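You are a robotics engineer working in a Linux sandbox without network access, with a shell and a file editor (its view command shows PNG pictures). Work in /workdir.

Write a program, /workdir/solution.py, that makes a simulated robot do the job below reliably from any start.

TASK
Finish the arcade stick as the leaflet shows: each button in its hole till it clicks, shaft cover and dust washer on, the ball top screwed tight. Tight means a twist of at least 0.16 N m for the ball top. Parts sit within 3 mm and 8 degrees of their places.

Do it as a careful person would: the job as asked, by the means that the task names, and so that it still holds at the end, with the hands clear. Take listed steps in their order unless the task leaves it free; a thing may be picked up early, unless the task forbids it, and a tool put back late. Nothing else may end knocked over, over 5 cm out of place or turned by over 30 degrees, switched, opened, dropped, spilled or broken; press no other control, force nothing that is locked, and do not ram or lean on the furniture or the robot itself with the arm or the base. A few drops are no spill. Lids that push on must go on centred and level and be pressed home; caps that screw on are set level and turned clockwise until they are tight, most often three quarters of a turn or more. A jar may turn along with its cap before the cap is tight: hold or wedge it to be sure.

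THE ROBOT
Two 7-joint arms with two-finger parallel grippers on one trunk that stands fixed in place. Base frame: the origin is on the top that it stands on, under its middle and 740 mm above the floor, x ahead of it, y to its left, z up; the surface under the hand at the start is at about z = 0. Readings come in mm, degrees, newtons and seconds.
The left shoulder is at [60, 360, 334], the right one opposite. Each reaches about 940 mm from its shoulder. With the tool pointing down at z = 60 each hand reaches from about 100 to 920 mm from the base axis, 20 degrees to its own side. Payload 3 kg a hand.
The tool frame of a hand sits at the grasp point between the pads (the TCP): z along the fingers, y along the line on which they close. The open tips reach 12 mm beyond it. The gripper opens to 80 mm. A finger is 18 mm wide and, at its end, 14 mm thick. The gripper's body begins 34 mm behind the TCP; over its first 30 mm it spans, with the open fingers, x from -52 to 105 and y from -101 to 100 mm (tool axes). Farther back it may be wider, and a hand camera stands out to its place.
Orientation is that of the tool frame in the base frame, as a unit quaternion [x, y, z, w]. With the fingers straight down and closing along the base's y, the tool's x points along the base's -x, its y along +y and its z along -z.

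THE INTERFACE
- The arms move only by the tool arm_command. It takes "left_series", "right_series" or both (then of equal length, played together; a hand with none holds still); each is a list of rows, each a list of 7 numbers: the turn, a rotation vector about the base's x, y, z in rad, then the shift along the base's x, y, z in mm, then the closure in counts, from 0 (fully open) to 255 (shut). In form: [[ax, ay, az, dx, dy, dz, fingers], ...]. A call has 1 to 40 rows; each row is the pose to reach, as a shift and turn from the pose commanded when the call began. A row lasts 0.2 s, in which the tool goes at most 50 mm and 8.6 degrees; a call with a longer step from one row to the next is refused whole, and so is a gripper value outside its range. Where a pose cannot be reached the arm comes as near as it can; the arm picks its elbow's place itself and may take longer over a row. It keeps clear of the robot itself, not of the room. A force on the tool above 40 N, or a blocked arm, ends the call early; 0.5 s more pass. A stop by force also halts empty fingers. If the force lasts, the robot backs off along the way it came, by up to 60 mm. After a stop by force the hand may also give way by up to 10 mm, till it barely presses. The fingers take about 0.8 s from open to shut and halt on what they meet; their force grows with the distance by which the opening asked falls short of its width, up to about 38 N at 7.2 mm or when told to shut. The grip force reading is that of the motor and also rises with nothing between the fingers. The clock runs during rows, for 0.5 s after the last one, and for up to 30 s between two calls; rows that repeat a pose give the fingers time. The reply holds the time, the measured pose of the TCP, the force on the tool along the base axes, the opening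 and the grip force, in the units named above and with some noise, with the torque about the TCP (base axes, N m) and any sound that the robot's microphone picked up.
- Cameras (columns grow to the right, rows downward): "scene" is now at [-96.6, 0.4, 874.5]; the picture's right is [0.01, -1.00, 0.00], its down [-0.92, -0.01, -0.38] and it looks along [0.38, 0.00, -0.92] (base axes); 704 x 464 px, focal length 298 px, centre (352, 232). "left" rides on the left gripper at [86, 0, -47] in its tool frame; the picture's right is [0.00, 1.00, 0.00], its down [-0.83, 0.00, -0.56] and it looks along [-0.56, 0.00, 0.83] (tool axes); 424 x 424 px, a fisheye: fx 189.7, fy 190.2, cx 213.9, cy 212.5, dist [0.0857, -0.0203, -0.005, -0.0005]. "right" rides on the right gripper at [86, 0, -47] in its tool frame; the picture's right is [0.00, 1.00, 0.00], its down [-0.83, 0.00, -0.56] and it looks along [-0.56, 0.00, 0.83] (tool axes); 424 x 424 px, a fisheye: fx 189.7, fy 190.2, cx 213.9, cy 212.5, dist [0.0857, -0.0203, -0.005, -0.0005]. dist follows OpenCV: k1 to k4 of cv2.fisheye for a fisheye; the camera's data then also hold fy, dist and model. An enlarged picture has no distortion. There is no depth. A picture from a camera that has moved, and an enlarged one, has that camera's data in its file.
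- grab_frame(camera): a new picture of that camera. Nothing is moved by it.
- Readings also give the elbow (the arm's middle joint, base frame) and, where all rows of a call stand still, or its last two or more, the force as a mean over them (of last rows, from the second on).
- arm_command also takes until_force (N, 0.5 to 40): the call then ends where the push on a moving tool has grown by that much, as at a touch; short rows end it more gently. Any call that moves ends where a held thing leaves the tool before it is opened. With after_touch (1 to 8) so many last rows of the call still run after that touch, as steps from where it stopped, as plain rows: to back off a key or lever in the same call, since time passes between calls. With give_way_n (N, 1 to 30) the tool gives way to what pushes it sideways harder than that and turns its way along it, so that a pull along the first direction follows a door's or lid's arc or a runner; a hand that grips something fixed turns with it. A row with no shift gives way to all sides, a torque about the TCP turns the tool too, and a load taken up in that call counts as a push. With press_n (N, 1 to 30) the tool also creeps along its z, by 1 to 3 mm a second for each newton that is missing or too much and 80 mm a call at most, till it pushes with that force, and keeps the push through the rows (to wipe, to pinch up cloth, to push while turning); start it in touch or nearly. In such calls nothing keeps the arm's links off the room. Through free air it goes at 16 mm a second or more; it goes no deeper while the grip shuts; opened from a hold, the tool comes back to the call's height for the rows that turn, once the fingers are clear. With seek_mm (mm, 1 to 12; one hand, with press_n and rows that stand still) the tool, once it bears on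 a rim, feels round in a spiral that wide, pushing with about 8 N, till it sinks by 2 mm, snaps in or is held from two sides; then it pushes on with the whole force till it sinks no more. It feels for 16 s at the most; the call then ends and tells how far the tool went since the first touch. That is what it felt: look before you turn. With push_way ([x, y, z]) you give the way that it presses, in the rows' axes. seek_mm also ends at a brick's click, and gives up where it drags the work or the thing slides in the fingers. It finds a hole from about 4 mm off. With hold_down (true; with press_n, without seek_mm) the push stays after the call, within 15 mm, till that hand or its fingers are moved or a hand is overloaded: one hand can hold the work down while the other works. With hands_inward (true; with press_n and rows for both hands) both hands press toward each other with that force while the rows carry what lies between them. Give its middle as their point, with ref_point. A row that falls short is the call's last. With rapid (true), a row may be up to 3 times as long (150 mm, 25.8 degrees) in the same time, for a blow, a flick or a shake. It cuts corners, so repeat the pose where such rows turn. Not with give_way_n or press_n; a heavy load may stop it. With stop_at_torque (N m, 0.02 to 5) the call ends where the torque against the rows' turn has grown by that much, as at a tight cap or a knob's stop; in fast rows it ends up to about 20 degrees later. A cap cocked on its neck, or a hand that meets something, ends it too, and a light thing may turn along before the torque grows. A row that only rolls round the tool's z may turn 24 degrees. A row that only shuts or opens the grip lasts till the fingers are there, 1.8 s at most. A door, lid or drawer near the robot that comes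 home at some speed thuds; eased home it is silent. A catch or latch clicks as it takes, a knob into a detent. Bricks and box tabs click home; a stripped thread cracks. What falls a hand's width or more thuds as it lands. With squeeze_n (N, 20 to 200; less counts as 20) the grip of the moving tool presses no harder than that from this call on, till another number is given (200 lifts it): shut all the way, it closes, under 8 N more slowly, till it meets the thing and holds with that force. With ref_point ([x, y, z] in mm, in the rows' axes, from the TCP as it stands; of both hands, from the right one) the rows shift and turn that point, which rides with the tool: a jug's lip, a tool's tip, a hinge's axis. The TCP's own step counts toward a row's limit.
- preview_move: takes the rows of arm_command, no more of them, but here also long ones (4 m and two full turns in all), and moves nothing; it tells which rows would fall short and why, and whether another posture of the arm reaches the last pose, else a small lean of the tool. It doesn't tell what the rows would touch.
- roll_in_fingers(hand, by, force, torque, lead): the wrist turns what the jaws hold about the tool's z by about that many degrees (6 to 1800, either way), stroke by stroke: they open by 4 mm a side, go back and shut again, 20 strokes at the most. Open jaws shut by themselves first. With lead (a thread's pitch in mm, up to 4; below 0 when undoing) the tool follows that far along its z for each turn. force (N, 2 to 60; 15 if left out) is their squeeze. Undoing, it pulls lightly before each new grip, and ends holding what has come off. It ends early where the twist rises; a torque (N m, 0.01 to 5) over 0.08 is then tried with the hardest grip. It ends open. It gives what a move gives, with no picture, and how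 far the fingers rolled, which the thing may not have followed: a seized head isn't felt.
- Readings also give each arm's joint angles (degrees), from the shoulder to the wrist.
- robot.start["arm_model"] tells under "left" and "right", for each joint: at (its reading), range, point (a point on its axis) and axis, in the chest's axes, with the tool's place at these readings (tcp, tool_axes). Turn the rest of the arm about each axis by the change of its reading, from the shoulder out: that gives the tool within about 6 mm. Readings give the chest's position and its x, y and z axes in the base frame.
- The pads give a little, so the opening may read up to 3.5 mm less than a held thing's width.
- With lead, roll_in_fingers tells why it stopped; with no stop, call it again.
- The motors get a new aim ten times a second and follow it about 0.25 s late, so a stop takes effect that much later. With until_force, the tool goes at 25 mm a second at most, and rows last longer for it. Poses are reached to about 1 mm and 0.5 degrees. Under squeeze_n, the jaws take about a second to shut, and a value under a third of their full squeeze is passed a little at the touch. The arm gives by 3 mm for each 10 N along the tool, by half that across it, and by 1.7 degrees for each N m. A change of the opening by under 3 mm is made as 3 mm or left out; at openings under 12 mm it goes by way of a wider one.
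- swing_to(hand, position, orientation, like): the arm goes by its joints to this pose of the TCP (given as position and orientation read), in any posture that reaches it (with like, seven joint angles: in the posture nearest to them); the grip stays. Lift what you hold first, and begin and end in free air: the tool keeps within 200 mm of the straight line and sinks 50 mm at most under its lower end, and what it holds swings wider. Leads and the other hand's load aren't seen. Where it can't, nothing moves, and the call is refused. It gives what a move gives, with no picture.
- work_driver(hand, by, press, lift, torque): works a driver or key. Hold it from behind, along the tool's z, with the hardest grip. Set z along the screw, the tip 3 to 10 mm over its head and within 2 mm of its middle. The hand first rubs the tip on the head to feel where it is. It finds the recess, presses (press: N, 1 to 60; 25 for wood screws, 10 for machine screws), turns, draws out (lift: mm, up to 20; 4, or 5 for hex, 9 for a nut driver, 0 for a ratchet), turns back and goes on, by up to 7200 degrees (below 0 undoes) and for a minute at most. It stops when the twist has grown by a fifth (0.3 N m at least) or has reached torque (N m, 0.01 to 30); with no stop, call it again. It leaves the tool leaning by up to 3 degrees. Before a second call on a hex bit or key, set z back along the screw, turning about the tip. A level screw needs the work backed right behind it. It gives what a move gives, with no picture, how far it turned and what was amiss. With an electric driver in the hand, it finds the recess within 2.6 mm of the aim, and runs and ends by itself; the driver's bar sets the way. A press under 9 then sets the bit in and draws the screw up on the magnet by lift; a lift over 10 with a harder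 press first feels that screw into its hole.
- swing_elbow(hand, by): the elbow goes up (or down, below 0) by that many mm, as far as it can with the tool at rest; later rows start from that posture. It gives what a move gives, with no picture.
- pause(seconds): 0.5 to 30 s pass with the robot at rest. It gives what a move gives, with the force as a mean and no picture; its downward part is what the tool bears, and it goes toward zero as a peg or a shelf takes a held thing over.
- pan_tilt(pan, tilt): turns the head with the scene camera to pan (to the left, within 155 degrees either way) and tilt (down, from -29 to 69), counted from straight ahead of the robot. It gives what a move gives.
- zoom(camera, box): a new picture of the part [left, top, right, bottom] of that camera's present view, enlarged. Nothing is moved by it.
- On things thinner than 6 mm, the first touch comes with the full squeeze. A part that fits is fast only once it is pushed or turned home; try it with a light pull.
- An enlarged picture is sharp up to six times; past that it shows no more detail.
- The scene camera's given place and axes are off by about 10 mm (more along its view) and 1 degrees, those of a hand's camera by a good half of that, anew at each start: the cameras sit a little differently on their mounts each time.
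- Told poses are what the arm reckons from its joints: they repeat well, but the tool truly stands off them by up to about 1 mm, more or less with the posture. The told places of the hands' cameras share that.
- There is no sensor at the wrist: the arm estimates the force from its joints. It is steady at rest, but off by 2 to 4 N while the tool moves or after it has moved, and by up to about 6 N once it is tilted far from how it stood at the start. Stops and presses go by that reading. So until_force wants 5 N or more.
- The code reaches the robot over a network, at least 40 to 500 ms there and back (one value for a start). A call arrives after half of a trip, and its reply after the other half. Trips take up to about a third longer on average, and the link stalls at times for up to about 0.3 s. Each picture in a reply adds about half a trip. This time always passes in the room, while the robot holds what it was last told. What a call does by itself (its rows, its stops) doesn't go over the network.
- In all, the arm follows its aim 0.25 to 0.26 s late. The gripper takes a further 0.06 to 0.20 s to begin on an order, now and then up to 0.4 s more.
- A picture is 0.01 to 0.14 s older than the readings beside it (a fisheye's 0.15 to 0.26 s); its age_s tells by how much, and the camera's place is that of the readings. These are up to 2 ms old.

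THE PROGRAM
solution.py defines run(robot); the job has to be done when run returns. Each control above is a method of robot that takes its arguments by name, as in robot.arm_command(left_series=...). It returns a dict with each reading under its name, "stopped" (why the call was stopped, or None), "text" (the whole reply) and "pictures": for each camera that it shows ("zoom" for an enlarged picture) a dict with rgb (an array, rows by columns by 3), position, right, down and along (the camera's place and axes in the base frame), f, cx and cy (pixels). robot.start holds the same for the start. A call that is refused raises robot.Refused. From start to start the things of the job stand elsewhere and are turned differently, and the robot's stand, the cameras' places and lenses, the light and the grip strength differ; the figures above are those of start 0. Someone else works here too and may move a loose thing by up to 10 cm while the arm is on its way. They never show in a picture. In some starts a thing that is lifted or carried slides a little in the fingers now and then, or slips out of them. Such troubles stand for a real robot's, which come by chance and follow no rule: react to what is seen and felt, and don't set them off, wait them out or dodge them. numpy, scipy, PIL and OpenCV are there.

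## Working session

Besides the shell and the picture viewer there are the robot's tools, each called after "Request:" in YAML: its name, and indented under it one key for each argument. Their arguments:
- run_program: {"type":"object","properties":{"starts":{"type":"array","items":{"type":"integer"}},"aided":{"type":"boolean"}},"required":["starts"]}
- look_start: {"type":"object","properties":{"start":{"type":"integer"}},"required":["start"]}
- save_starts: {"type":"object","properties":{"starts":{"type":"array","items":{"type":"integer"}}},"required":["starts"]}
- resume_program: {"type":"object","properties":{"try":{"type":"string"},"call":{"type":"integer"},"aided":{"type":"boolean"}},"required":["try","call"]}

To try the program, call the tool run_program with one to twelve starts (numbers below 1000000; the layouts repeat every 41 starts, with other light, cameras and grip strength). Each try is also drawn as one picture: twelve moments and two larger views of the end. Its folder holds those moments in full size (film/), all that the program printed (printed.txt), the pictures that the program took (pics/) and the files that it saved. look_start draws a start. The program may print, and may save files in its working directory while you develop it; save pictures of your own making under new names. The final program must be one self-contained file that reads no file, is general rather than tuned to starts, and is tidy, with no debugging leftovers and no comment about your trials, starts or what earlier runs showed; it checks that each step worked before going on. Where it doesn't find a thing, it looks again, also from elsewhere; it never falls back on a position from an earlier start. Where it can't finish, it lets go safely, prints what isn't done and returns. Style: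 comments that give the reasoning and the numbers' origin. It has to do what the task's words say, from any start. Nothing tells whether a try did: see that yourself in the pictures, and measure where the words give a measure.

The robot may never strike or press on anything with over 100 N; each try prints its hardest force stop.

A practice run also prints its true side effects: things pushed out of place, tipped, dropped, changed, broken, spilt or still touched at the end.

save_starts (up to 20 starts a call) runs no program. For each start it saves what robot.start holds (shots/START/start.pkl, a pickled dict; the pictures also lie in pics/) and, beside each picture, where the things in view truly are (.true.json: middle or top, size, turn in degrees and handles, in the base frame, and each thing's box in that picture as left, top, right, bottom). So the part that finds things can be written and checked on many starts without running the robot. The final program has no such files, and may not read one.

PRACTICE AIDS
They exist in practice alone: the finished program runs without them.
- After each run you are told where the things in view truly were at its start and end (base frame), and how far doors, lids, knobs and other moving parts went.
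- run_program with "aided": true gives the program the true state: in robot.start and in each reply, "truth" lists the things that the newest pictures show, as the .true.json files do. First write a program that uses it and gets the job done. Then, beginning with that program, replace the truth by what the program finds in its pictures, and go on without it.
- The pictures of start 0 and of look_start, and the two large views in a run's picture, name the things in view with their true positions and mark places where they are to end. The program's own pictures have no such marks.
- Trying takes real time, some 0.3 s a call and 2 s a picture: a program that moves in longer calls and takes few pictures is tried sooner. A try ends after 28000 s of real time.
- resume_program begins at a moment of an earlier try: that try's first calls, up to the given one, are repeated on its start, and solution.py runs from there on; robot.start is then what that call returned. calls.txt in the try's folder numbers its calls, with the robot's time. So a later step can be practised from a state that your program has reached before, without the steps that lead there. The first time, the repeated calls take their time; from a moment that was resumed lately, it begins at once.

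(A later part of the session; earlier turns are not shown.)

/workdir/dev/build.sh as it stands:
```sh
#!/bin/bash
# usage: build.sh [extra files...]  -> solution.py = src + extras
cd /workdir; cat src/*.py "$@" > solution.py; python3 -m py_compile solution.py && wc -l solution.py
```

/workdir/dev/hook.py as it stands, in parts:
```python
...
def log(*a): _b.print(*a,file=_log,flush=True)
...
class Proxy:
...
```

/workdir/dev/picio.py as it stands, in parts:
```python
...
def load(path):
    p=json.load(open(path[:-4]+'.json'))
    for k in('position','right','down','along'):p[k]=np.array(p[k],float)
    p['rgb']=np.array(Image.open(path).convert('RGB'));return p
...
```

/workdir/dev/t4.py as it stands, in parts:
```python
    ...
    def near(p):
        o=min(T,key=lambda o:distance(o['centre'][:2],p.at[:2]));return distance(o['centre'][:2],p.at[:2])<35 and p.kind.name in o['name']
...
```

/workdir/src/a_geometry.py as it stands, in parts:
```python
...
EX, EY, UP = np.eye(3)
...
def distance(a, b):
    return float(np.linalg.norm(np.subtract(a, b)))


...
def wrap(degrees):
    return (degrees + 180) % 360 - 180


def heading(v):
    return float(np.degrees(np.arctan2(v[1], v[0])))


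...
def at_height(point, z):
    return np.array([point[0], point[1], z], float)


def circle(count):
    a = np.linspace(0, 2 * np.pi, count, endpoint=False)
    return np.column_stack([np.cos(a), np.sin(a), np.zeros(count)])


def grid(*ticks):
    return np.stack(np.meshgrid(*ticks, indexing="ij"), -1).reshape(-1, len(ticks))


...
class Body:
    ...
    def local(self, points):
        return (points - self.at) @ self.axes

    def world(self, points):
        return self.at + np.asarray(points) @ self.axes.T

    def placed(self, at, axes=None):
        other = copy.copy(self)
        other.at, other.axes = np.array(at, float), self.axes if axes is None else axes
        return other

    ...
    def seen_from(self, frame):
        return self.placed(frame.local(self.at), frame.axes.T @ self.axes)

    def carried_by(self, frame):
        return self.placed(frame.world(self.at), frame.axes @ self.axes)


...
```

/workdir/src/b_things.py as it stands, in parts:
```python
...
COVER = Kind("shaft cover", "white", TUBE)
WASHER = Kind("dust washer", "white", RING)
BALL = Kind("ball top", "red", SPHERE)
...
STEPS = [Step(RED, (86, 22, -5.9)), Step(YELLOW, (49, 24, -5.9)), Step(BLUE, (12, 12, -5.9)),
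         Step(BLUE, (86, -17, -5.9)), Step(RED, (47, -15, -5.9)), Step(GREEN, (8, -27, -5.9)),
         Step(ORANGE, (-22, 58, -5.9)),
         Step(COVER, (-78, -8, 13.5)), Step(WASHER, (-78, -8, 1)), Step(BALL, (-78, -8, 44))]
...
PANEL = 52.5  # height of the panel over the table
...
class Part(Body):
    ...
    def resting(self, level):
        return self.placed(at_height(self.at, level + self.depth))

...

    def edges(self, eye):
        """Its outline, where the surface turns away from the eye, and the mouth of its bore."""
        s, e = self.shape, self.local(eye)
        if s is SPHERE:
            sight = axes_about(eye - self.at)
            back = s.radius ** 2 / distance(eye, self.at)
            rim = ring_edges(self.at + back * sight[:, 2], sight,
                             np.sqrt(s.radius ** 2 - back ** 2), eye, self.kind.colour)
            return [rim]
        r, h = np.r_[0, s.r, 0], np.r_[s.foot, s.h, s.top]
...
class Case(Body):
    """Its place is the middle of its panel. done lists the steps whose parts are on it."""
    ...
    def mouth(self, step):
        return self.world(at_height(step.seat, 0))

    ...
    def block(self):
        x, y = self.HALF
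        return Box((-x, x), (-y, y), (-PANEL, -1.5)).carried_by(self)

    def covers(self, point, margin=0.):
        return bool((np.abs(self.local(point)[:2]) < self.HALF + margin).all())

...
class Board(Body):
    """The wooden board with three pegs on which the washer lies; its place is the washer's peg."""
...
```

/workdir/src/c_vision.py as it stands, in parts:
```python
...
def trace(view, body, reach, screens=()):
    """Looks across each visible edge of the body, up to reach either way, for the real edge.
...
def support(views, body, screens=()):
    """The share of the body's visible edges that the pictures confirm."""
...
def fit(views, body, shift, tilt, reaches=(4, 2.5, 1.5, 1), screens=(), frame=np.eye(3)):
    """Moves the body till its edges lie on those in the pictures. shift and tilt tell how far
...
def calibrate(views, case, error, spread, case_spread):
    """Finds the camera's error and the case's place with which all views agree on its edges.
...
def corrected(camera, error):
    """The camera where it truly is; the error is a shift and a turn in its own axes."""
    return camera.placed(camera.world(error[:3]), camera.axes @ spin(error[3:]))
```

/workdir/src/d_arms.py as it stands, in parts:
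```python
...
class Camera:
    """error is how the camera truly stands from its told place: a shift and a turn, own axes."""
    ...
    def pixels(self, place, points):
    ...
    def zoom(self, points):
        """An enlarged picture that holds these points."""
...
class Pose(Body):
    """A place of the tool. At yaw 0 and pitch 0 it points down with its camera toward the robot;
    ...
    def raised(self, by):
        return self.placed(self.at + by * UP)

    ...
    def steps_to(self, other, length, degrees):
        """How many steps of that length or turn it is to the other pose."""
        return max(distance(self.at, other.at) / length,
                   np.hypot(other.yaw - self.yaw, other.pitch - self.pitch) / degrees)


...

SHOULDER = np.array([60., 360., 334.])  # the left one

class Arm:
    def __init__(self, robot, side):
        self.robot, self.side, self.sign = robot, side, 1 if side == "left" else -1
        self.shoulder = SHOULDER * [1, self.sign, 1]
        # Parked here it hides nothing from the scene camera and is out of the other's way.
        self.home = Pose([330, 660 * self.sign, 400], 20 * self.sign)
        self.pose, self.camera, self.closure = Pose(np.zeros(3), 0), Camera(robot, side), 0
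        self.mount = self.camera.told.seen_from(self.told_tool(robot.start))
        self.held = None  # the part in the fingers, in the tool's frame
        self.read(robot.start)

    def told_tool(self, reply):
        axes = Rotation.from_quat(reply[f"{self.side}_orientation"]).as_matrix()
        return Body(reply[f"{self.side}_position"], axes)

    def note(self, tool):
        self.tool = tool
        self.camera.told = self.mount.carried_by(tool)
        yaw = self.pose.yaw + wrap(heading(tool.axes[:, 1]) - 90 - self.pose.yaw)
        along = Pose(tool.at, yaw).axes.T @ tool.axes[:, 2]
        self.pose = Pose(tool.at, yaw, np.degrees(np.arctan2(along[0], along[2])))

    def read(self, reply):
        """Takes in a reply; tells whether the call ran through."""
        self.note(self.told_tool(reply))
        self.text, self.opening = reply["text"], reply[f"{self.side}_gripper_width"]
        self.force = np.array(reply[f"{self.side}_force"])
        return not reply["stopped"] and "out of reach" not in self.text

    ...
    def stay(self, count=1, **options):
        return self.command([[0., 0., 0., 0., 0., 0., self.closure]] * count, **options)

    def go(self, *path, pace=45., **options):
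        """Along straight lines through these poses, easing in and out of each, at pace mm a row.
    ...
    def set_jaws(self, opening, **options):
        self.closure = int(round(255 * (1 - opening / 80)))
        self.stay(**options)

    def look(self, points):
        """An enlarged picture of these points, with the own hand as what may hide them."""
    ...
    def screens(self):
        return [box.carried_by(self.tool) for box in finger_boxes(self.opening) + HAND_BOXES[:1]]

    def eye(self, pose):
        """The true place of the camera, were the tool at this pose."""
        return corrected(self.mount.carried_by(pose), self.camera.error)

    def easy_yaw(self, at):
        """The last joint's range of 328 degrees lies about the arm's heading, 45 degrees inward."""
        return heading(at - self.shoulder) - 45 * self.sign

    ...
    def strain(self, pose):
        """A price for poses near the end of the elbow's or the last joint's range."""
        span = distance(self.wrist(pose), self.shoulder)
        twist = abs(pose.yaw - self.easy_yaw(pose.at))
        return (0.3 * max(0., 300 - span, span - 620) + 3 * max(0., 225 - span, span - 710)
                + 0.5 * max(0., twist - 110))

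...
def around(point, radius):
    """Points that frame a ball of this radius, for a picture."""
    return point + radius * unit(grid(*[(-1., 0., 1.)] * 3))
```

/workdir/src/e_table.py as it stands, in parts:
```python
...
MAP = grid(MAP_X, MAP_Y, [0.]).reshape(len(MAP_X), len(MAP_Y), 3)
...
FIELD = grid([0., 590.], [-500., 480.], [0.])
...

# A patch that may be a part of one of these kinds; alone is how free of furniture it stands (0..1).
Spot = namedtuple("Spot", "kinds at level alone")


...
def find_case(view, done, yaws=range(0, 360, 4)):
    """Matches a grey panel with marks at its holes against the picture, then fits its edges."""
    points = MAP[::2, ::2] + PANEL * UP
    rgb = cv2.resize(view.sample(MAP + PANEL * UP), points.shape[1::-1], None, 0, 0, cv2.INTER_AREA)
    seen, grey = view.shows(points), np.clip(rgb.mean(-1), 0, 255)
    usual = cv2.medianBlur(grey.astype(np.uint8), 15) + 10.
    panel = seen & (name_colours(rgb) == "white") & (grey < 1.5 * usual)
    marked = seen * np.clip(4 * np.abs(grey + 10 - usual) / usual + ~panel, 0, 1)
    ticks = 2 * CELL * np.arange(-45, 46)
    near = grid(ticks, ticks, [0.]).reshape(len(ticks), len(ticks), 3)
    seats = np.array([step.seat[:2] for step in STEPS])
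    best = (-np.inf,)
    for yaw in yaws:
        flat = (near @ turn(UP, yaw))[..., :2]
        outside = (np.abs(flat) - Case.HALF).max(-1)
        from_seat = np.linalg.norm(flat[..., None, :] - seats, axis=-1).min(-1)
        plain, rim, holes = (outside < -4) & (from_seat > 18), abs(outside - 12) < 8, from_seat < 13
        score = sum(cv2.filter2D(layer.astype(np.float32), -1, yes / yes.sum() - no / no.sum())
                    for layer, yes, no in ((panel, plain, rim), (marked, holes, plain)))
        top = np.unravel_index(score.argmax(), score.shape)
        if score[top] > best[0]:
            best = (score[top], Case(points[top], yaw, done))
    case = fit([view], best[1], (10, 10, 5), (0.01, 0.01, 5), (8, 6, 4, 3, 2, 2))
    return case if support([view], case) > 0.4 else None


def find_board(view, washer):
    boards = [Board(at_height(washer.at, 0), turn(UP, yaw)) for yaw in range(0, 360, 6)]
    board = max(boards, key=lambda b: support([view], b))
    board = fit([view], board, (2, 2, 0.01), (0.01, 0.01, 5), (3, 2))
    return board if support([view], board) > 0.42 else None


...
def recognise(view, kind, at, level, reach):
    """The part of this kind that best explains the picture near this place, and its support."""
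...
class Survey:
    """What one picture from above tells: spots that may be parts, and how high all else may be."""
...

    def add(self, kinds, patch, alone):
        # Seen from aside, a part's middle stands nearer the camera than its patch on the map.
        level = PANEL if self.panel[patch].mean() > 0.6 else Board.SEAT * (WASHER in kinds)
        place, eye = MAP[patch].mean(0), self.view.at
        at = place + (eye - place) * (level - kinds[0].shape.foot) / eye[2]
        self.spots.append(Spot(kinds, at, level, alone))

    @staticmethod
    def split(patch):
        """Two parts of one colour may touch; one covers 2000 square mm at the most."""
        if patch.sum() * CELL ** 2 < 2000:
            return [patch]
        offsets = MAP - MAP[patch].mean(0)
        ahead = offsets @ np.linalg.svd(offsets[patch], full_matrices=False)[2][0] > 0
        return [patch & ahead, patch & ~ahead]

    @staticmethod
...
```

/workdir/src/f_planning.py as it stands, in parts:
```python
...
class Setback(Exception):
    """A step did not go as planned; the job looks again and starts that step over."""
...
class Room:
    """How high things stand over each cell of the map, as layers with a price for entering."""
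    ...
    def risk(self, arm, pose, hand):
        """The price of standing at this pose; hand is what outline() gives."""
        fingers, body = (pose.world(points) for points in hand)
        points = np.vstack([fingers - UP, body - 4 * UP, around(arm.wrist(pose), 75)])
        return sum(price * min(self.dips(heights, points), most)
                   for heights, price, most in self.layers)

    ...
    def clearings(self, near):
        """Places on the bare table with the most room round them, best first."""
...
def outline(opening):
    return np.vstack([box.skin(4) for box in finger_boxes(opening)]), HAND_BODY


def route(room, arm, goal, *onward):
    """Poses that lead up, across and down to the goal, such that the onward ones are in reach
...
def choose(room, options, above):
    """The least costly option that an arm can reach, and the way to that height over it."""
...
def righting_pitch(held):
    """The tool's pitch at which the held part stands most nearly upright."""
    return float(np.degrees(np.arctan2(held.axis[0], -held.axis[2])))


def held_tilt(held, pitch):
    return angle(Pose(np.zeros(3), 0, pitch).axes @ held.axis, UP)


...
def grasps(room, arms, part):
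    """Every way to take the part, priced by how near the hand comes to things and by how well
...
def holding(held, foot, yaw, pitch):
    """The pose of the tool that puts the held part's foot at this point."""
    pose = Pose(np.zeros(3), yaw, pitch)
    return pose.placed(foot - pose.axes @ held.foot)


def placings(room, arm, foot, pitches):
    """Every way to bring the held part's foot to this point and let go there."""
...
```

```bash
cd /workdir; python3 - <<'E'
s=open('src/e_table.py').read()
s=s.replace('''# A patch that may be a part of one of these kinds; alone is how free of furniture it stands (0..1).
Spot = namedtuple("Spot", "kinds at level alone")
''','''
class Spot(namedtuple("Spot", "kinds ground eye levels alone")):
    """A patch on the map that may be a part of one of these kinds, resting on one of these
    levels; alone is how free of furniture it stands (0..1)."""

    def place(self, level):
        """Seen from aside, a part's middle stands nearer the camera than its patch."""
        height = level - self.kinds[0].shape.foot
        return self.ground + (self.eye - self.ground) * height / self.eye[2]

    @property
    def at(self):
        return self.place(self.levels[0])
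''')
a=s.index("    def add(self, kinds");b=s.index("    @staticmethod\n    def split")
s=s[:a]+'''    def add(self, kinds, patch, alone):
        if self.panel[patch].mean() > 0.6:
            levels = (PANEL, PANEL - 16)  # on the panel, or in a hole on its unsprung tabs
        else:
            levels = (Board.SEAT, Board.HEIGHT, 0) if WASHER in kinds else (0, Board.HEIGHT)
        self.spots.append(Spot(kinds, MAP[patch].mean(0), self.view.at, levels, alone))

'''+s[b:]
s=s.replace("Board(at_height(washer.at, 0)","Board(at_height(peg, 0)").replace("def find_board(view, washer)","def find_board(view, peg)")
open('src/e_table.py','w').write(s)
E
cat > src/g_job.py <<'E'


# ------------------------------------------------------------------------------------- the job

TRUST = 0.45  # the least support of a fit that is acted on; a wrong one gets about 0.3
ATTEMPTS = 9  # for one step; each regrasp and each slip uses one up

# How a part goes on: where its foot meets the case (over the panel), how far it is lowered from
# there, and how far it must have gone to be surely in its hole or over the shaft.
Entry = namedtuple("Entry", "height depth least")
ENTRIES = {COVER: Entry(37, 37, 22), WASHER: Entry(37, 31, 22), BALL: Entry(37, 9, 2)}
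BUTTON_ENTRY = Entry(0, 7, 4.5)


def expect(condition, trouble):
    if not condition:
        raise Setback(trouble)


class Job:
    def __init__(self, robot):
        self.robot, self.scene = robot, Camera(robot, "scene")
        self.arms = [Arm(robot, side) for side in ("left", "right")]
        self.done, self.case, self.board, self.table = [], None, None, None
        self.spots, self.ruled_out = [], []
        self.at_seat = False  # whether the present step's part was let go at its seat
        self.ball_axis = UP  # as last known

    # Moving about

    def room(self, without=None):
        spots = [spot for spot in self.spots if spot is not without and spot.alone > 0.6]
        return Room(self.case, self.board, spots, self.table.guess)

    def bring(self, arm, path):
        """Only one arm is over the table at a time."""
        self.park([other for other in self.arms if other is not arm])
        expect(arm.go(*path), "a move was stopped")

    def park(self, arms):
        for arm in arms:
            if arm.pose.steps_to(arm.home, 10, 5) > 1:
                path = self.table and route(self.room(), arm, arm.home)
                high = at_height(arm.pose.at, arm.home.at[2])
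                path = path or [arm.pose.placed(high), arm.pose.placed([LANE_X, *high[1:]]),
                                arm.home]
                expect(arm.go(*path), "an arm did not get home")

    def settle(self, arm, pose):
        """A move ends up to 1 mm off; a second one takes that out."""
        for _ in range(2):
            if arm.pose.steps_to(pose, 0.3, 0.4) > 1:
                expect(arm.go(pose, pace=15), "a move was stopped")

    # Looking

    def survey(self):
        self.park(self.arms)
        view = self.scene.zoom(FIELD)
        if self.case is None or support([view], self.case) < 0.6:
            case = find_case(view, self.done)
            expect(case, "the case is not to be seen")
            self.case = case
        self.table = Survey(view, self.case)
        self.spots = self.table.spots
        for spot in self.spots:
            if WASHER in spot.kinds and spot.alone > 0.8 and spot.levels[0] == Board.SEAT:
                self.board = find_board(view, spot.at) or self.board

    def calibrate_hand(self, arm):
        """Views of the case from all round, near and far, tell how the camera sits on the hand."""
        self.survey()
        room, views, yaws, error = self.room(), [], [], np.zeros(6)
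        arm.camera.error = np.zeros(6)
        for side, height in ((-25, 250), (-90, 150), (25, 135), (90, 190), (-55, 190), (55, 150)):
            pose = Pose(at_height(self.case.at, height), arm.easy_yaw(self.case.at) + side)
            # So far back the camera faces the middle of the panel.
            pose = pose.placed(pose.world([0.67 * (height + 47 - PANEL) - 86, 0, 0]))
            path = route(room, arm, pose) or route(room, arm, pose.placed([330, 0, height]))
            if path:
                self.bring(arm, path)
                views.append(arm.look(self.case.world(grid((-105, 115), (-80, 80), [0.]))))
                yaws.append(side)
                if len(views) == 1:
                    case = find_case(views[0], self.done)
                    expect(case, "the hand camera does not see the case")
                error, case = calibrate(views, case, error, (8, 1), 10)
                expect(all(support([corrected(view, error)], case) > 0.6 for view in views),
                       "the views of the case disagree")
                self.case = case
                if len(views) > 3 and np.ptp(yaws) > 140:
                    break
        expect(len(views) > 2, "too few views of the case are in reach")
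        arm.camera.error = error

    def calibrate_scene(self):
        """The case, as the hands measured it, tells how the scene camera stands."""
        self.park(self.arms)
        self.scene.error = np.zeros(6)
        view = self.scene.zoom(FIELD)
        seen = find_case(view, self.done)
        expect(seen and distance(seen.at, self.case.at) < 60, "the case was moved")
        error = np.r_[(self.case.at - seen.at) @ view.axes, 0, 0, 0]
        self.scene.error, _ = calibrate([view], self.case, error, (12, 1.2), 0.01)

    def likeliest(self, kind):
        """The spot that looks most like this kind and has not been ruled out from near by."""
        def likeness(spot):
            trust = {k: recognise(self.table.view, k, spot.at, spot.levels[0], 4)[1]
                     for k in spot.kinds}
            return (0.3 + 2 * trust[kind] - max(trust.values())) * spot.alone ** 2

        spots = [spot for spot in self.spots if kind in spot.kinds
                 and all(distance(spot.at, place) > 12 for place in self.ruled_out)]
        return max(spots, key=likeness, default=None)

    def search(self, kind):
        """Looks with the hand cameras at what the scene camera may not see."""
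        self.ruled_out = []
        raise Setback(f"no {kind.name} is to be seen")

    def examine(self, arm, spot, kind, near):
        """The part at this spot, as the hand camera sees it from over the grasp."""
        view = arm.look(around(near.at, 42))
        view.screens.append(self.case)
        part, trust = max((recognise(view, k, spot.place(level), level, 7)
                           for k in spot.kinds for level in self.levels(spot)), key=lambda f: f[1])
        if trust < TRUST or part.kind is not kind:
            self.ruled_out.append(spot.at)
            raise Setback(f"no {kind.name} is at {spot.at[:2].round()}")
        return part

    def levels(self, spot):
        on_board = self.board and self.board.covers(spot.place(Board.HEIGHT))
        return [level for level in spot.levels
                if level != Board.HEIGHT or on_board or WASHER in spot.kinds]

    def measure_held(self, arm, view):
        """The jaws centre the part, but along their pads it may have slid and turned."""
        guess = arm.held.carried_by(arm.tool)
        turning = 0.01 if guess.kind is BALL else (1.5, 6, 1.5)
        part = fit([view], guess, (5, 1, 5), turning, (6, 4, 2.5, 1.5, 1, 1), frame=arm.tool.axes)
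        expect(support([view], part) > 0.3, "the part is not seen in the fingers")
        arm.held = part.seen_from(arm.tool)
        return part

    def measure_case(self, view, screens):
        case = fit([view], self.case, (3, 3, 0.01), (0.01, 0.01, 0.5), (5, 3, 2, 1, 1), screens)
        expect(support([view], case, screens) > TRUST, "the case is not where it was")
        self.case = case

    def measure_seated(self, arm, step):
        """How far the step's part stands over its seat."""
        seated = self.case.seated(step)
        view = arm.look(around(seated.at, 50))
        self.measure_case(view, [seated])
        seated = self.case.seated(step)
        part = fit([view], seated, (0.4, 0.4, 8), 1, (6, 4, 2, 1, 1), [self.case.block()])
        self.at_seat = support([view], part, [self.case.block()]) > TRUST
        expect(self.at_seat, f"the {step.kind.name} is not at its seat")
        return part.at[2] - seated.at[2]

    # Handling

    def fetch(self, kind):
        """Finds a part of this kind, grips and lifts it; gives the arm that holds it."""
        spot = self.likeliest(kind) or self.search(kind)
        room, arm = self.room(without=spot), None
        part = Part(kind, spot.at).resting(spot.levels[0])
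        for _ in range(5):
            options = grasps(room, self.arms, part)
            if arm and min(options, key=lambda o: o.cost).arm is not arm:
                self.park([arm])
            option, path = choose(room, options, HOVER)
            if option.arm is arm and arm.pose.steps_to(path[-1], 15, 16) < 1:
                break
            arm = option.arm
            arm.closure = closure_for(option.opening)
            self.bring(arm, path)
            part = self.examine(arm, spot, kind, part)
        else:
            raise Setback(f"the views of the {kind.name} disagree")
        arm.closure = closure_for(option.opening)
        self.settle(arm, option.pose.raised(HOVER))
        arm.go(option.pose, pace=4, until_force=8)
        expect(distance(arm.pose.at, option.pose.at) < 2.5, "the fingers met something")
        # The thin cover and washer get the lightest grip there is.
        arm.set_jaws(0, squeeze_n=20 if kind.shape.bore else 200)
        expect(arm.opening > 5, f"the {kind.name} is not between the fingers")
        held = part.seen_from(arm.tool)
        arm.held = held.placed(held.at * [1, 0, 1])
        self.spots = [other for other in self.spots if other is not spot]
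        expect(arm.go(arm.pose.raised(HOVER), pace=20) and arm.opening > 5, "the part slipped")
        return arm

    def let_go(self, arm, rise):
        arm.set_jaws(arm.opening + 10)
        arm.held = None
        expect(arm.go(arm.pose.raised(rise), pace=15), "a move was stopped")

    def set_down(self, arm):
        """Stands the held part on a free spot, as upright as the hand can get it."""
        room = self.room()
        best = np.clip(righting_pitch(arm.held), *PITCHES)
        pitches = best - np.sign(best) * np.arange(0, min(abs(best), 12) + 0.1, 3)
        options = [option for place in room.clearings(arm.pose.at)
                   for option in placings(room, arm, place, pitches)]
        option, path = choose(room, options, 30)
        self.bring(arm, path)
        arm.go(option.pose.raised(8), pace=10, until_force=8)
        arm.go(option.pose.raised(-1), pace=1.5, until_force=6)
        self.let_go(arm, HOVER)

    def ready(self, arm):
        """Whether the held part can go on as it is held."""
        pitch = righting_pitch(arm.held)
        return abs(pitch) < STRAIGHT + 8 and held_tilt(arm.held, pitch) < 5

    def put_on(self, arm, step):
        """Lowers the held part into its hole or over the shaft, and lets go if it went in."""
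        entry, room = ENTRIES.get(step.kind, BUTTON_ENTRY), self.room()
        foot = self.case.mouth(step) + (entry.height - entry.depth) * UP
        options = placings(room, arm, foot, [righting_pitch(arm.held)])
        self.bring(arm, choose(room, options, entry.depth + 22)[1])
        for tries_left in (2, 1, 0):
            view = arm.look(around(self.case.mouth(step) + (entry.height + 10) * UP, 58))
            self.measure_case(view, [self.measure_held(arm, view)])
            expect(self.ready(arm), "the part has turned in the fingers")
            pose = holding(arm.held, self.case.mouth(step) + entry.height * UP, arm.pose.yaw,
                           righting_pitch(arm.held))
            self.settle(arm, pose.raised(4))
            arm.go(pose.raised(-entry.depth), pace=1.5, until_force=7)
            if pose.at[2] - arm.pose.at[2] < entry.least and not tries_left:
                arm.stay(3, press_n=8, seek_mm=4, push_way=[0, 0, -1])
            expect(arm.opening > 5, "the part slipped")
            if pose.at[2] - arm.pose.at[2] > entry.least:
                self.at_seat = True
                return
            expect(arm.go(pose.raised(22), pace=10), "a move was stopped")
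        raise Setback(f"the {step.kind.name} does not go on")

    def press_home(self, arm, step):
        """Shut fingers press the button in; it clicks at under 20 N."""
        for force in (22, 30):
            arm.set_jaws(0, squeeze_n=20)
            # Its tabs hold it about 5 mm over its seat, and the finger tips reach 12 mm.
            over = Pose(self.case.seated(step).at + (step.kind.shape.top + 19) * UP, arm.pose.yaw)
            arm.go(over, pace=4, until_force=8)
            arm.stay(12, press_n=force)
            clicked = "snap" in arm.text or "click" in arm.text
            expect(arm.go(over.raised(25), pace=15), "a move was stopped")
            if self.measure_seated(arm, step) < (2.5 if clicked else 1.2):
                return
        self.at_seat = False
        raise Setback(f"the {step.kind.name} does not click home")

    def screw_tight(self, arm, step):
        for _ in range(6):
            centred = Pose(self.case.seated(step).at + 6 * UP, arm.easy_yaw(self.case.at))
            arm.read(self.robot.roll_in_fingers(hand=arm.side, by=1800, torque=0.25, lead=1))
            if "rose to the torque" in arm.text:
                break
            self.settle(arm, Pose(centred.at, arm.pose.yaw))
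        arm.held, arm.closure = None, closure_for(arm.opening)
        arm.go(arm.pose.raised(40))
        self.measure_seated(arm, step)

    def attempt(self, step):
        self.survey()
        if self.at_seat:
            room = self.room()
            over = self.case.seated(step).at + 60 * UP
            options = [Option(arm.strain(pose) + room.risk(arm, pose, outline(50)), arm, pose, 50)
                       for arm in self.arms for side in (0, -45, 45, -90, 90)
                       for pose in [Pose(over, arm.easy_yaw(over) + side)]]
            option, path = choose(room, options, 0)
            arm = option.arm
            self.bring(arm, path)
            self.measure_seated(arm, step)
        else:
            arm = self.fetch(step.kind)
            if not self.ready(arm):
                self.set_down(arm)
                return False
            self.put_on(arm, step)
            if step.kind is not BALL:
                self.let_go(arm, 25 if step in BUTTON_STEPS else 50)
        if step in BUTTON_STEPS:
            self.press_home(arm, step)
        elif step.kind is BALL:
            self.screw_tight(arm, step)
        elif self.measure_seated(arm, step) > 2.5:
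            raise Setback(f"the {step.kind.name} stands too high")
        return True

    def recover(self):
        """Puts down what is still held and lifts the hands clear."""
        for arm in self.arms:
            arm.stay()
            if arm.held and arm.opening > 5:
                self.set_down(arm)
            elif arm.closure == 255 and arm.opening > 5:
                self.let_go(arm, HOVER)
            arm.held = None

    def persist(self, action, *arguments):
        """Tries an action until it works; False from it means that it is to be gone on with."""
        for _ in range(ATTEMPTS):
            try:
                self.recover_if_needed()
                if action(*arguments) is not False:
                    return True
            except (Setback, self.robot.Refused) as trouble:
                print(f"Setback: {trouble}")
                self.upset = True
        return False

    upset = False

    def recover_if_needed(self):
        if self.upset:
            self.recover()
        self.upset = False

    def run(self):
        if all(self.persist(self.calibrate_hand, arm) for arm in self.arms) \
                and self.persist(self.calibrate_scene):
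            for step in STEPS:
                self.at_seat, self.ruled_out = False, []
                if not self.persist(self.attempt, step):
                    break
                self.done.append(step)
        self.persist(self.park, self.arms)
        missing = [step.kind.name for step in STEPS if step not in self.done]
        print("Not done: " + ", ".join(missing) if missing else "The arcade stick is finished.")


def run(robot):
    Job(robot).run()
E
python3 - <<'E'
s=open('/workdir/src/d_arms.py').read()
s=s.replace("        self.closure = int(round(255 * (1 - opening / 80)))\n","        self.closure = closure_for(opening)\n")
s=s.replace("SHOULDER = np","def closure_for(opening):\n    return int(round(255 * np.clip(1 - opening / 80, 0, 1)))\n\n\nSHOULDER = np")
open('/workdir/src/d_arms.py','w').write(s)
s=open('/workdir/src/b_things.py').read()
s=s.replace('''    def edges(self, eye):
        corners = self.corners()''','''    def covers(self, point):
        x, y, _ = self.local(point)
        return self.X[0] < x < self.X[1] and self.Y[0] < y < self.Y[1]

    def edges(self, eye):
        corners = self.corners()''')
open('/workdir/src/b_things.py','w').write(s)
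s=open('/workdir/src/e_table.py').read()
s=s.replace("    return case if support([view], case) > 0.4 else None","    return Case(case.at, heading(case.axes[:, 0]), done) if support([view], case) > 0.4 else None")
open('/workdir/src/e_table.py','w').write(s)
E
cat > dev/trace.py <<'E'
# traces of the job's steps against the truth (development only)
_P=[None];_n=[0]
def _truth(kind,at):
    T=[o for o in (_P[0].truth or []) if kind.name in o['name']]
    if not T: return ''
    o=min(T,key=lambda o:distance(o['centre'],at));return f"off {at-np.array(o['centre'])} true tilt {o['tilt']}"
def _snap(view,bodies,tag,screens=()):
    im=np.clip(view.rgb*1.15,0,255).astype(np.uint8);im=cv2.resize(im,None,fx=1.5,fy=1.5,interpolation=cv2.INTER_CUBIC)
    for b in bodies:
        pts,n,off,sure=trace(view,b,1.5,screens)
        for p,s in zip(view.pixels(pts)*1.5,sure): cv2.circle(im,(int(p[0]),int(p[1])),1,(0,255,255) if s>.5 else (255,0,255),-1)
    cv2.putText(im,f'{_P[0].n} {tag}',(3,16),0,.55,(255,255,0));cv2.imwrite(f'v{_P[0].n:03d}.jpg',im[...,::-1])
_views=open('views.pkl','wb');_last=[None]
def _wrap(cls,name,after=None,before=None):
    f=getattr(cls,name) if cls else globals()[name]
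    def g(*a,**k):
        if before: before(*a,**k)
        t=_t.process_time();r=f(*a,**k)
        if after: after(r,*a,**k)
        return r
    setattr(cls,name,g) if cls else globals().__setitem__(name,g)
def _b2(b): return (type(b).__name__,b.at,b.axes,getattr(b,'half',None),getattr(getattr(b,'kind',None),'name',None))
def _look(v,arm,*a):
    _last[0]=v;_pk.dump(dict(n=_P[0].n,side=arm.side,rgb=v.rgb.astype(np.uint8),at=v.at,axes=v.axes,f=v.f,c=v.centre,tool=_b2(arm.tool),opening=arm.opening,
        arms=[(_b2(x.tool),x.opening,x.held and _b2(x.held)) for x in _J[0].arms],case=_b2(_J[0].case),done=len(_J[0].done),truth=_P[0].truth),_views);_views.flush()
_wrap(Arm,'look',_look)
_rec=[]
_wrap(None,'recognise',lambda r,v,k,at,lv,reach:_rec.append((r,lv)) if reach>5 else None)
_wrap(None,'choose',lambda r,room,o,ab:log('CHOOSE',r[0].arm.side,r[0].pose.at,'yaw',round(r[0].pose.yaw),'pitch',round(r[0].pose.pitch,1),'cost',round(r[0].cost,1),'best',round(min(x.cost for x in o),1),'way',[int(p.at[2]) for p in r[1]]))
_ex=Job.examine
def _examine(s,arm,spot,kind,*a):
    _rec.clear()
    try: return _ex(s,arm,spot,kind,*a)
    finally:
        if _rec:
            (p,t),lv=max(_rec,key=lambda r:r[0][1]);_snap(_last[0],[p],f'{p.kind.name} {t:.2f}')
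            log('EXAMINE',kind.name,'spot',_truth(kind,spot.at),'| found',p.kind.name,p.at,'tilt',round(p.tilt,1),_truth(p.kind,p.at),[(r[0].kind.name[:3],lv,round(float(r[1]),2)) for r,lv in _rec])
Job.examine=_examine
def _held(p,s,arm,v):
    log('HELD',arm.held.at,'axis',arm.held.axis,'support',round(support([v],p),2),_truth(p.kind,p.at));_snap(v,[p,s.case],'held')
_wrap(Job,'measure_held',_held)
_mc=Job.measure_case
def _mcase(s,v,sc):
    o=s.case;_mc(s,v,sc);log('CASE',s.case.at,round(heading(s.case.axes[:,0]),2),'moved',s.case.at-o.at,'support',round(support([v],s.case,sc),2))
Job.measure_case=_mcase
_wrap(Job,'measure_seated',lambda r,s,arm,st:(log('SEATED',st.kind.name,round(r,2),_truth(st.kind,s.case.seated(st).at)),_snap(_last[0],[s.case.seated(st)],f'seated {r:.1f}',[s.case.block()])))
_wrap(None,'calibrate',lambda r,vs,*a:log('CALIB',r[0][:3],np.degrees(r[0][3:]),r[1].at,round(heading(r[1].axes[:,0]),2),[round(float(support([corrected(v,r[0])],r[1])),2) for v in vs],[(o['centre'],o['yaw']) for o in _P[0].truth or [] if 'case' in o['name']]))
_wrap(Job,'attempt',before=lambda s,st:log('=== STEP',STEPS.index(st),st.kind.name))
_wrap(Job,'survey',lambda r,s:log('SURVEY',' '.join(f"{p.kinds[0].name[:3]}({p.at[0]:.0f},{p.at[1]:.0f})" for p in s.spots if p.alone>.7),'board',s.board and s.board.at))
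def print(*a): _b.print(f'[{_P[0].n}]',*a);log('!!!',*a)
_J=[None]
def run(robot):
    _P[0]=robot=Proxy(robot);_J[0]=job=Job(robot)
    try: main(job)
    except Exception: log(_tb.format_exc());raise
    finally: log('CPU',_t.process_time())
def main(job): job.run()
E
dev/build.sh dev/hook.py dev/trace.py
```

```text
1500 solution.py
```

Request:
run_program:
  starts: [0]
  aided: true

```text
start 0: the program ran to its end; ended at 136 s after 140 calls; force stops 0; side effects: none; picture: runs/015_start0/film.png
truly, at the start (base frame, mm): arcade stick case middle [320.0, -15.0, 45.0], turned -90.0 degrees; shaft cover middle [296.0, 224.0, 14.0], turned -127.0 degrees; dust washer middle [387.0, 227.0, 23.0], turned -93.0 degrees; large blue button middle [421.0, -183.0, 14.0], turned 77.0 degrees; large yellow button middle [450.0, -5.0, 14.0], turned -53.0 degrees; large red button middle [310.0, -309.0, 14.0], turned 80.0 degrees; large green button middle [100.0, -134.0, 14.0], turned -18.0 degrees; large red button middle [170.0, 7.0, 14.0], turned 39.0 degrees; large blue button middle [254.0, -249.0, 14.0], turned 54.0 degrees; small orange button middle [84.0, 91.0, 14.0], turned 175.0 degrees; ball top middle [170.0, 98.0, 16.0], turned 23.0 degrees; arcade stick leaflet middle [597.0, -45.0, 133.0], turned -87.0 degrees; hard drive middle [408.0, 317.0, 54.0], turned -90.0 degrees; hard drive middle [408.0, 355.0, 54.0], turned -90.0 degrees; hard drive middle [408.0, 393.0, 54.0], turned -90.0 degrees; hard drive middle [408.0, 431.0, 54.0], turned -90.0 degrees
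truly, at the end (base frame, mm): arcade stick case middle [320.0, -15.0, 45.0], turned -90.0 degrees; shaft cover middle [296.0, 224.0, 14.0], turned -127.0 degrees; dust washer middle [387.0, 227.0, 23.0], turned -93.0 degrees; large blue button middle [421.0, -183.0, 14.0], turned 77.0 degrees; large yellow button middle [450.0, -5.0, 14.0], turned -53.0 degrees; large red button middle [310.0, -309.0, 14.0], turned 80.0 degrees; large green button middle [100.0, -134.0, 14.0], turned -18.0 degrees; large red button middle [170.0, 7.0, 14.0], turned 39.0 degrees; large blue button middle [254.0, -249.0, 14.0], turned 54.0 degrees; small orange button middle [84.0, 91.0, 14.0], turned 175.0 degrees; ball top middle [170.0, 98.0, 16.0], turned 23.0 degrees; server frame middle [320.0, 635.0, 25.0], turned -90.0 degrees; drive spacer middle [465.0, 635.0, 10.0], turned -90.0 degrees; hard drive middle [408.0, 431.0, 54.0], turned -90.0 degrees; game server leaflet middle [619.0, 635.0, 133.0], turned -90.0 degrees; thumb nut middle [334.0, 431.0, 26.0], turned -90.0 degrees
[38] Setback: an arm did not get home
[44] Setback: an arm did not get home
[50] Setback: an arm did not get home
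[56] Setback: an arm did not get home
[62] Setback: an arm did not get home
[68] Setback: an arm did not get home
[74] Setback: an arm did not get home
[80] Setback: an arm did not get home
[86] Setback: an arm did not get home
[92] Setback: an arm did not get home
[98] Setback: an arm did not get home
[104] Setback: an arm did not get home
[110] Setback: an arm did not get home
[116] Setback: an arm did not get home
[122] Setback: an arm did not get home
[128] Setback: an arm did not get home
[134] Setback: an arm did not get home
[140] Setback: an arm did not get home
[140] Not done: red button, yellow button, blue button, blue button, red button, green button, orange button, shaft cover, dust washer, ball top
```

```bash
cd /workdir; wc -l src/*.py | tail -1; head -62 runs/015_start0/log.txt | cut -c1-330
```

```text
 1416 total
  [1] 5.0s arm l 22  at [329.3, 660.5, 399.5] f [0.4, -1.0, 1.3] tz 0.15 w 80.1 left joints allow a turn about the tool's z of: [240.0, -150.0]
  [2] 9.6s arm r 20  at [330.0, -660.0, 399.5] f [-1.8, 1.8, -2.2] tz 0.01 w 80.1 right joints allow a turn about the tool's z of: [150.0, -240.0]
  [3] zoom {'camera': 'scene'}
SURVEY red(177,4) red(178,97) red(311,-323) ora(90,93) yel(462,-14) gre(102,-139) blu(260,-261) blu(428,-197) sha(311,223) dus(402,224) sha(438,9) dus(499,345) sha(510,392) board [400.73 222.88  -0.  ]
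  [4] preview l every row is in reach
  [5] 18.6s arm l 34  at [366.2, 41.6, 250.5] f [1.6, -0.2, 0.9] tz 0.07 w 80.1 left joints allow a turn about the tool's z of: [130.0, -200.0]
  [6] zoom {'camera': 'left'}
CALIB [-1.38  1.1  -1.97] [-0.24  0.67  0.51] [319.95 -12.33  52.5 ] -89.69 [0.8] [([320.0, -15.0, 45.0], -90.0)]
  [7] preview l every row is in reach
  [8] 23.5s arm l 16  at [330.7, -14.5, 150.0] f [1.0, 0.0, 1.8] tz 0.21 w 80.1 left joints allow a turn about the tool's z of: [70.0, -250.0]
  [9] zoom {'camera': 'left'}
CALIB [ 0.67  3.52 -0.88] [-0.07  0.51  0.32] [319.88 -14.49  52.5 ] -89.6 [0.78, 0.85] [([320.0, -15.0, 45.0], -90.0)]
  [10] preview l every row is in reach
  [11] 29.1s arm l 23  at [319.3, -14.3, 134.8] f [0.4, 0.2, 2.1] tz 0.05 w 80.1 left joints allow a turn about the tool's z of: [190.0, -140.0]
  [12] zoom {'camera': 'left'}
CALIB [ 1.45  3.62 -0.95] [-0.11  0.33  0.46] [319.58 -14.72  52.5 ] -89.77 [0.78, 0.84, 0.85] [([320.0, -15.0, 45.0], -90.0)]
  [13] preview l every row is in reach
  [14] 33.2s arm l 16  at [282.6, -7.2, 190.2] f [0.6, 0.1, 2.4] tz 0.09 w 80.1 left joints allow a turn about the tool's z of: [260.0, -70.0]
  [15] zoom {'camera': 'left'}
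CALIB [ 1.48  3.59 -1.01] [-0.12  0.32  0.42] [319.6 -14.7  52.5] -89.75 [0.78, 0.84, 0.84, 0.89] [([320.0, -15.0, 45.0], -90.0)]
  [16] preview l every row is in reach
  [17] 40.8s arm l 32  at [330.1, 659.3, 400.0] f [2.0, 0.6, 2.4] tz 0.03 w 80.1 left joints allow a turn about the tool's z of: [240.0, -140.0]
  [18] zoom {'camera': 'scene'}
SURVEY red(177,4) red(178,97) red(311,-323) ora(90,93) yel(462,-14) gre(102,-139) blu(259,-262) blu(428,-197) sha(310,223) dus(402,224) sha(438,12) dus(499,345) sha(510,392) board [400.64 222.9   -0.  ]
  [19] preview r every row is in reach
  [20] 48.7s arm r 29  at [296.5, -96.2, 250.3] f [-1.1, -0.2, -1.7] tz -0.06 w 80.1 right joints allow a turn about the tool's z of: [190.0, -230.0]
  [21] zoom {'camera': 'right'}
CALIB [-0.38 -4.75  6.99] [0.03 0.2  0.15] [319.19 -21.43  52.5 ] -89.45 [0.86] [([320.0, -15.0, 45.0], -90.0)]
  [22] preview r every row is in reach
  [23] 53.6s arm r 16  at [307.9, -22.1, 150.2] f [-1.0, 1.5, -1.9] tz 0.2 w 80.1 right joints allow a turn about the tool's z of: [70.0, -250.0]
  [24] zoom {'camera': 'right'}
CALIB [-0.02 -0.05 10.28] [-0.03  0.31  0.07] [320.15 -15.43  52.5 ] -89.31 [0.86, 0.89] [([320.0, -15.0, 45.0], -90.0)]
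  [25] preview r every row is in reach
  [26] 59.1s arm r 23  at [320.6, -16.9, 135.1] f [-1.7, 0.9, 1.1] tz 0.02 w 80.1 right joints allow a turn about the tool's z of: [180.0, -140.0]
  [27] zoom {'camera': 'right'}
CALIB [ 0.49 -0.66 10.1 ] [-0.21  0.27  0.27] [319.89 -15.09  52.5 ] -89.47 [0.84, 0.89, 0.85] [([320.0, -15.0, 45.0], -90.0)]
  [28] preview r every row is in reach
  [29] 63.3s arm r 16  at [357.4, -9.5, 189.9] f [-2.8, -1.7, -1.1] tz 0.05 w 80.1 right joints allow a turn about the tool's z of: [250.0, -70.0]
  [30] zoom {'camera': 'right'}
CALIB [ 0.46 -0.64 10.29] [-0.16  0.3   0.  ] [319.74 -15.18  52.5 ] -89.23 [0.85, 0.89, 0.86, 0.77] [([320.0, -15.0, 45.0], -90.0)]
  [31] preview r right hand would fall short: row 9, 10, 11 (row 9: joint 2, 7 at its end (1 is at the shoulder); short by 34.0 mm and 111.0 degrees; another posture o
  [32] preview r right hand would fall short: row 9, 10, 11 (row 9: joint 2, 7 at its end (1 is at the shoulder); short by 34.0 mm and 111.0 degrees; another posture o
  [33] preview r right hand would fall short: row 8, 9 (row 8: joint 2, 7 at its end (1 is at the shoulder); short by 34.0 mm and 113.0 degrees; another posture of the
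  [34] 72.6s arm r 40  at [330.5, -660.8, 400.0] f [-0.9, 1.3, -1.1] tz -0.11 w 80.1 right joints allow a turn about the tool's z of: [200.0, -240.0]
  [35] 73.4s arm r 1  at [330.6, -660.5, 400.1] f [-0.8, 1.4, -1.2] tz -0.08 w 80.1 right joints allow a turn about the tool's z of: [200.0, -240.0]
  [36] zoom {'camera': 'scene'}
CALIB [ 0.48 -0.58 13.89] [-0.46 -0.28 -1.82] [319.74 -15.18  52.5 ] -89.23 [0.89] [([320.0, -15.0, 45.0], -90.0)]
=== STEP 0 red button
  [37] preview r every row is in reach
  [38] 81.8s arm r 40  at [328.2, -660.3, 400.1] f [-4.0, 2.4, -1.4] tz -0.09 w 80.1 right hand out of reach, approached as far as the arm can: row 32 (row 32: joint 2, 7 at its end (1 is at the shoulder); short by 1.0 mm and 9.0 degrees) | right joints allow a turn about the tool's z of: [0.0, -360.0]
!!! Setback: an arm did not get home
  [39] 82.6s arm l 1  at [330.0, 659.4, 400.0] f [1.4, 0.0, 1.7] tz -0.24 w 80.1 left joints allow a turn about the tool's z of: [240.0, -140.0]
  [40] 83.4s arm r 1  at [328.3, -659.9, 400.5] f [-3.9, 2.4, -1.4] tz -0.1 w 80.1 right joints allow a turn about the tool's z of: [0.0, -360.0]
=== STEP 0 red button
  [41] preview r right hand would fall short: row 2, 3, 4, 5, 6, 7, 8, 14, 15, 16, 17, 18, 19, 20 (row 2: joint 2, 7 at its end (1 is at the shoulder); short by 1.0 mm
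  [42] preview r right hand would fall short: row 2, 3, 4, 5, 6, 7, 8, 14, 15, 16, 17, 18, 19, 20 (row 2: joint 2, 7 at its end (1 is at the shoulder); short by 1.0 mm
  [43] preview r right hand would fall short: row 2, 3, 4, 5, 6, 7, 8, 9, 15, 16, 17, 18, 19, 20, 21, 22 (row 2: joint 2, 7 at its end (1 is at the shoulder); short by
  [44] 85.0s arm r 40  at [330.6, -659.9, 400.5] f [-3.2, 1.5, -0.7] tz -0.08 w 80.1 right hand out of reach, approached as far as the arm can: row 3 (row 3: joint 2, 7 at its end (1 is at the shoulder); short by 14.0 mm and 0.0 degrees) | right joints allow a turn about the tool's z of: [0.0, -360.0]
!!! Setback: an arm did not get home
  [45] 85.8s arm l 1  at [330.0, 659.4, 400.0] f [1.5, 0.1, 1.6] tz -0.24 w 80.1 left joints allow a turn about the tool's z of: [240.0, -140.0]
  [46] 86.5s arm r 1  at [330.5, -659.9, 400.5] f [-3.2, 1.6, -0.7] tz -0.06 w 80.1 right joints allow a turn about the tool's z of: [0.0, -360.0]
=== STEP 0 red button
```

```bash
cd /workdir; python3 - <<'E'
s=open('src/d_arms.py').read()
s=s.replace('''        yaw = self.pose.yaw + wrap(heading(tool.axes[:, 1]) - 90 - self.pose.yaw)
''','''        # The last joint tells which way round the tool is wound.
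        rough = heading(tool.at - self.shoulder) + self.sign * self.joints[6]
        yaw = rough + wrap(heading(tool.axes[:, 1]) - 90 - rough)
''')
s=s.replace('''        self.note(self.told_tool(reply))
''','''        self.joints = reply[f"{self.side}_joint angles"]
        self.note(self.told_tool(reply))
''').replace("        self.pose, self.camera, self.closure = Pose(np.zeros(3), 0), Camera(robot, side), 0\n","        self.camera, self.closure = Camera(robot, side), 0\n")
open('src/d_arms.py','w').write(s)
E
python3 -c "
import pickle;d=pickle.load(open('/workdir/shots/0/start.pkl','rb'));print(list(d.keys()))"
cat > tools/show.sh <<'E'
#!/bin/bash
# the job-level lines of a run's log
grep -v "^  \[" /workdir/runs/$1/log.txt | cut -c1-${2:-230}
E
chmod +x tools/show.sh; dev/build.sh dev/hook.py dev/trace.py
```

```text
['stopped', 'text', 'time_s', 'left_position', 'left_orientation', 'left_force', 'left_ft_torque', 'left_gripper_width', 'left_finger_force', 'left_joint angles', 'left_elbow', 'right_position', 'right_orientation', 'right_force', 'right_ft_torque', 'right_gripper_width', 'right_finger_force', 'right_joint angles', 'right_elbow', 'chest position', 'chest axes', 'head pan, tilt', 'pictures', 'arm_model']
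1503 solution.py
```

Request:
run_program:
  starts: [0]
  aided: true

```text
start 0: the program ran to its end; ended at 423 s after 246 calls; force stops 3, the hardest at 40 N; side effects: none; picture: runs/016_start0/film.png
truly, at the start (base frame, mm): arcade stick case middle [320.0, -15.0, 45.0], turned -90.0 degrees; shaft cover middle [296.0, 224.0, 14.0], turned -127.0 degrees; dust washer middle [387.0, 227.0, 23.0], turned -93.0 degrees; large blue button middle [421.0, -183.0, 14.0], turned 77.0 degrees; large yellow button middle [450.0, -5.0, 14.0], turned -53.0 degrees; large red button middle [310.0, -309.0, 14.0], turned 80.0 degrees; large green button middle [100.0, -134.0, 14.0], turned -18.0 degrees; large red button middle [170.0, 7.0, 14.0], turned 39.0 degrees; large blue button middle [254.0, -249.0, 14.0], turned 54.0 degrees; small orange button middle [84.0, 91.0, 14.0], turned 175.0 degrees; ball top middle [170.0, 98.0, 16.0], turned 23.0 degrees; arcade stick leaflet middle [597.0, -45.0, 133.0], turned -87.0 degrees; hard drive middle [408.0, 317.0, 54.0], turned -90.0 degrees; hard drive middle [408.0, 355.0, 54.0], turned -90.0 degrees; hard drive middle [408.0, 393.0, 54.0], turned -90.0 degrees; hard drive middle [408.0, 431.0, 54.0], turned -90.0 degrees
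truly, at the end (base frame, mm): arcade stick case middle [320.0, -15.0, 45.0], turned -90.0 degrees; shaft cover middle [296.0, 224.0, 14.0], turned -127.0 degrees; dust washer middle [387.0, 227.0, 23.0], turned -93.0 degrees; large blue button middle [332.0, -27.0, 47.0], turned 106.0 degrees; large yellow button middle [344.0, -64.0, 47.0], turned -53.0 degrees; large red button middle [305.0, -62.0, 47.0], turned 83.0 degrees; large green button middle [293.0, -23.0, 47.0], turned -18.0 degrees; large red button middle [342.0, -101.0, 47.0], turned 37.0 degrees; large blue button middle [303.0, -101.0, 47.0], turned 54.0 degrees; small orange button middle [314.0, -304.0, 14.0], turned -170.0 degrees; ball top middle [170.0, 98.0, 16.0], turned 23.0 degrees; server frame middle [320.0, 635.0, 25.0], turned -90.0 degrees; drive spacer middle [465.0, 635.0, 10.0], turned -90.0 degrees; hard drive middle [408.0, 431.0, 54.0], turned -90.0 degrees; game server leaflet middle [619.0, 635.0, 133.0], turned -90.0 degrees; thumb nut middle [334.0, 431.0, 26.0], turned -90.0 degrees
[223] Setback: no orange button is to be seen
[226] Setback: no orange button is to be seen
[229] Setback: no orange button is to be seen
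[232] Setback: no orange button is to be seen
[235] Setback: no orange button is to be seen
[238] Setback: no orange button is to be seen
[241] Setback: no orange button is to be seen
[244] Setback: no orange button is to be seen
[246] Not done: orange button, shaft cover, dust washer, ball top
```

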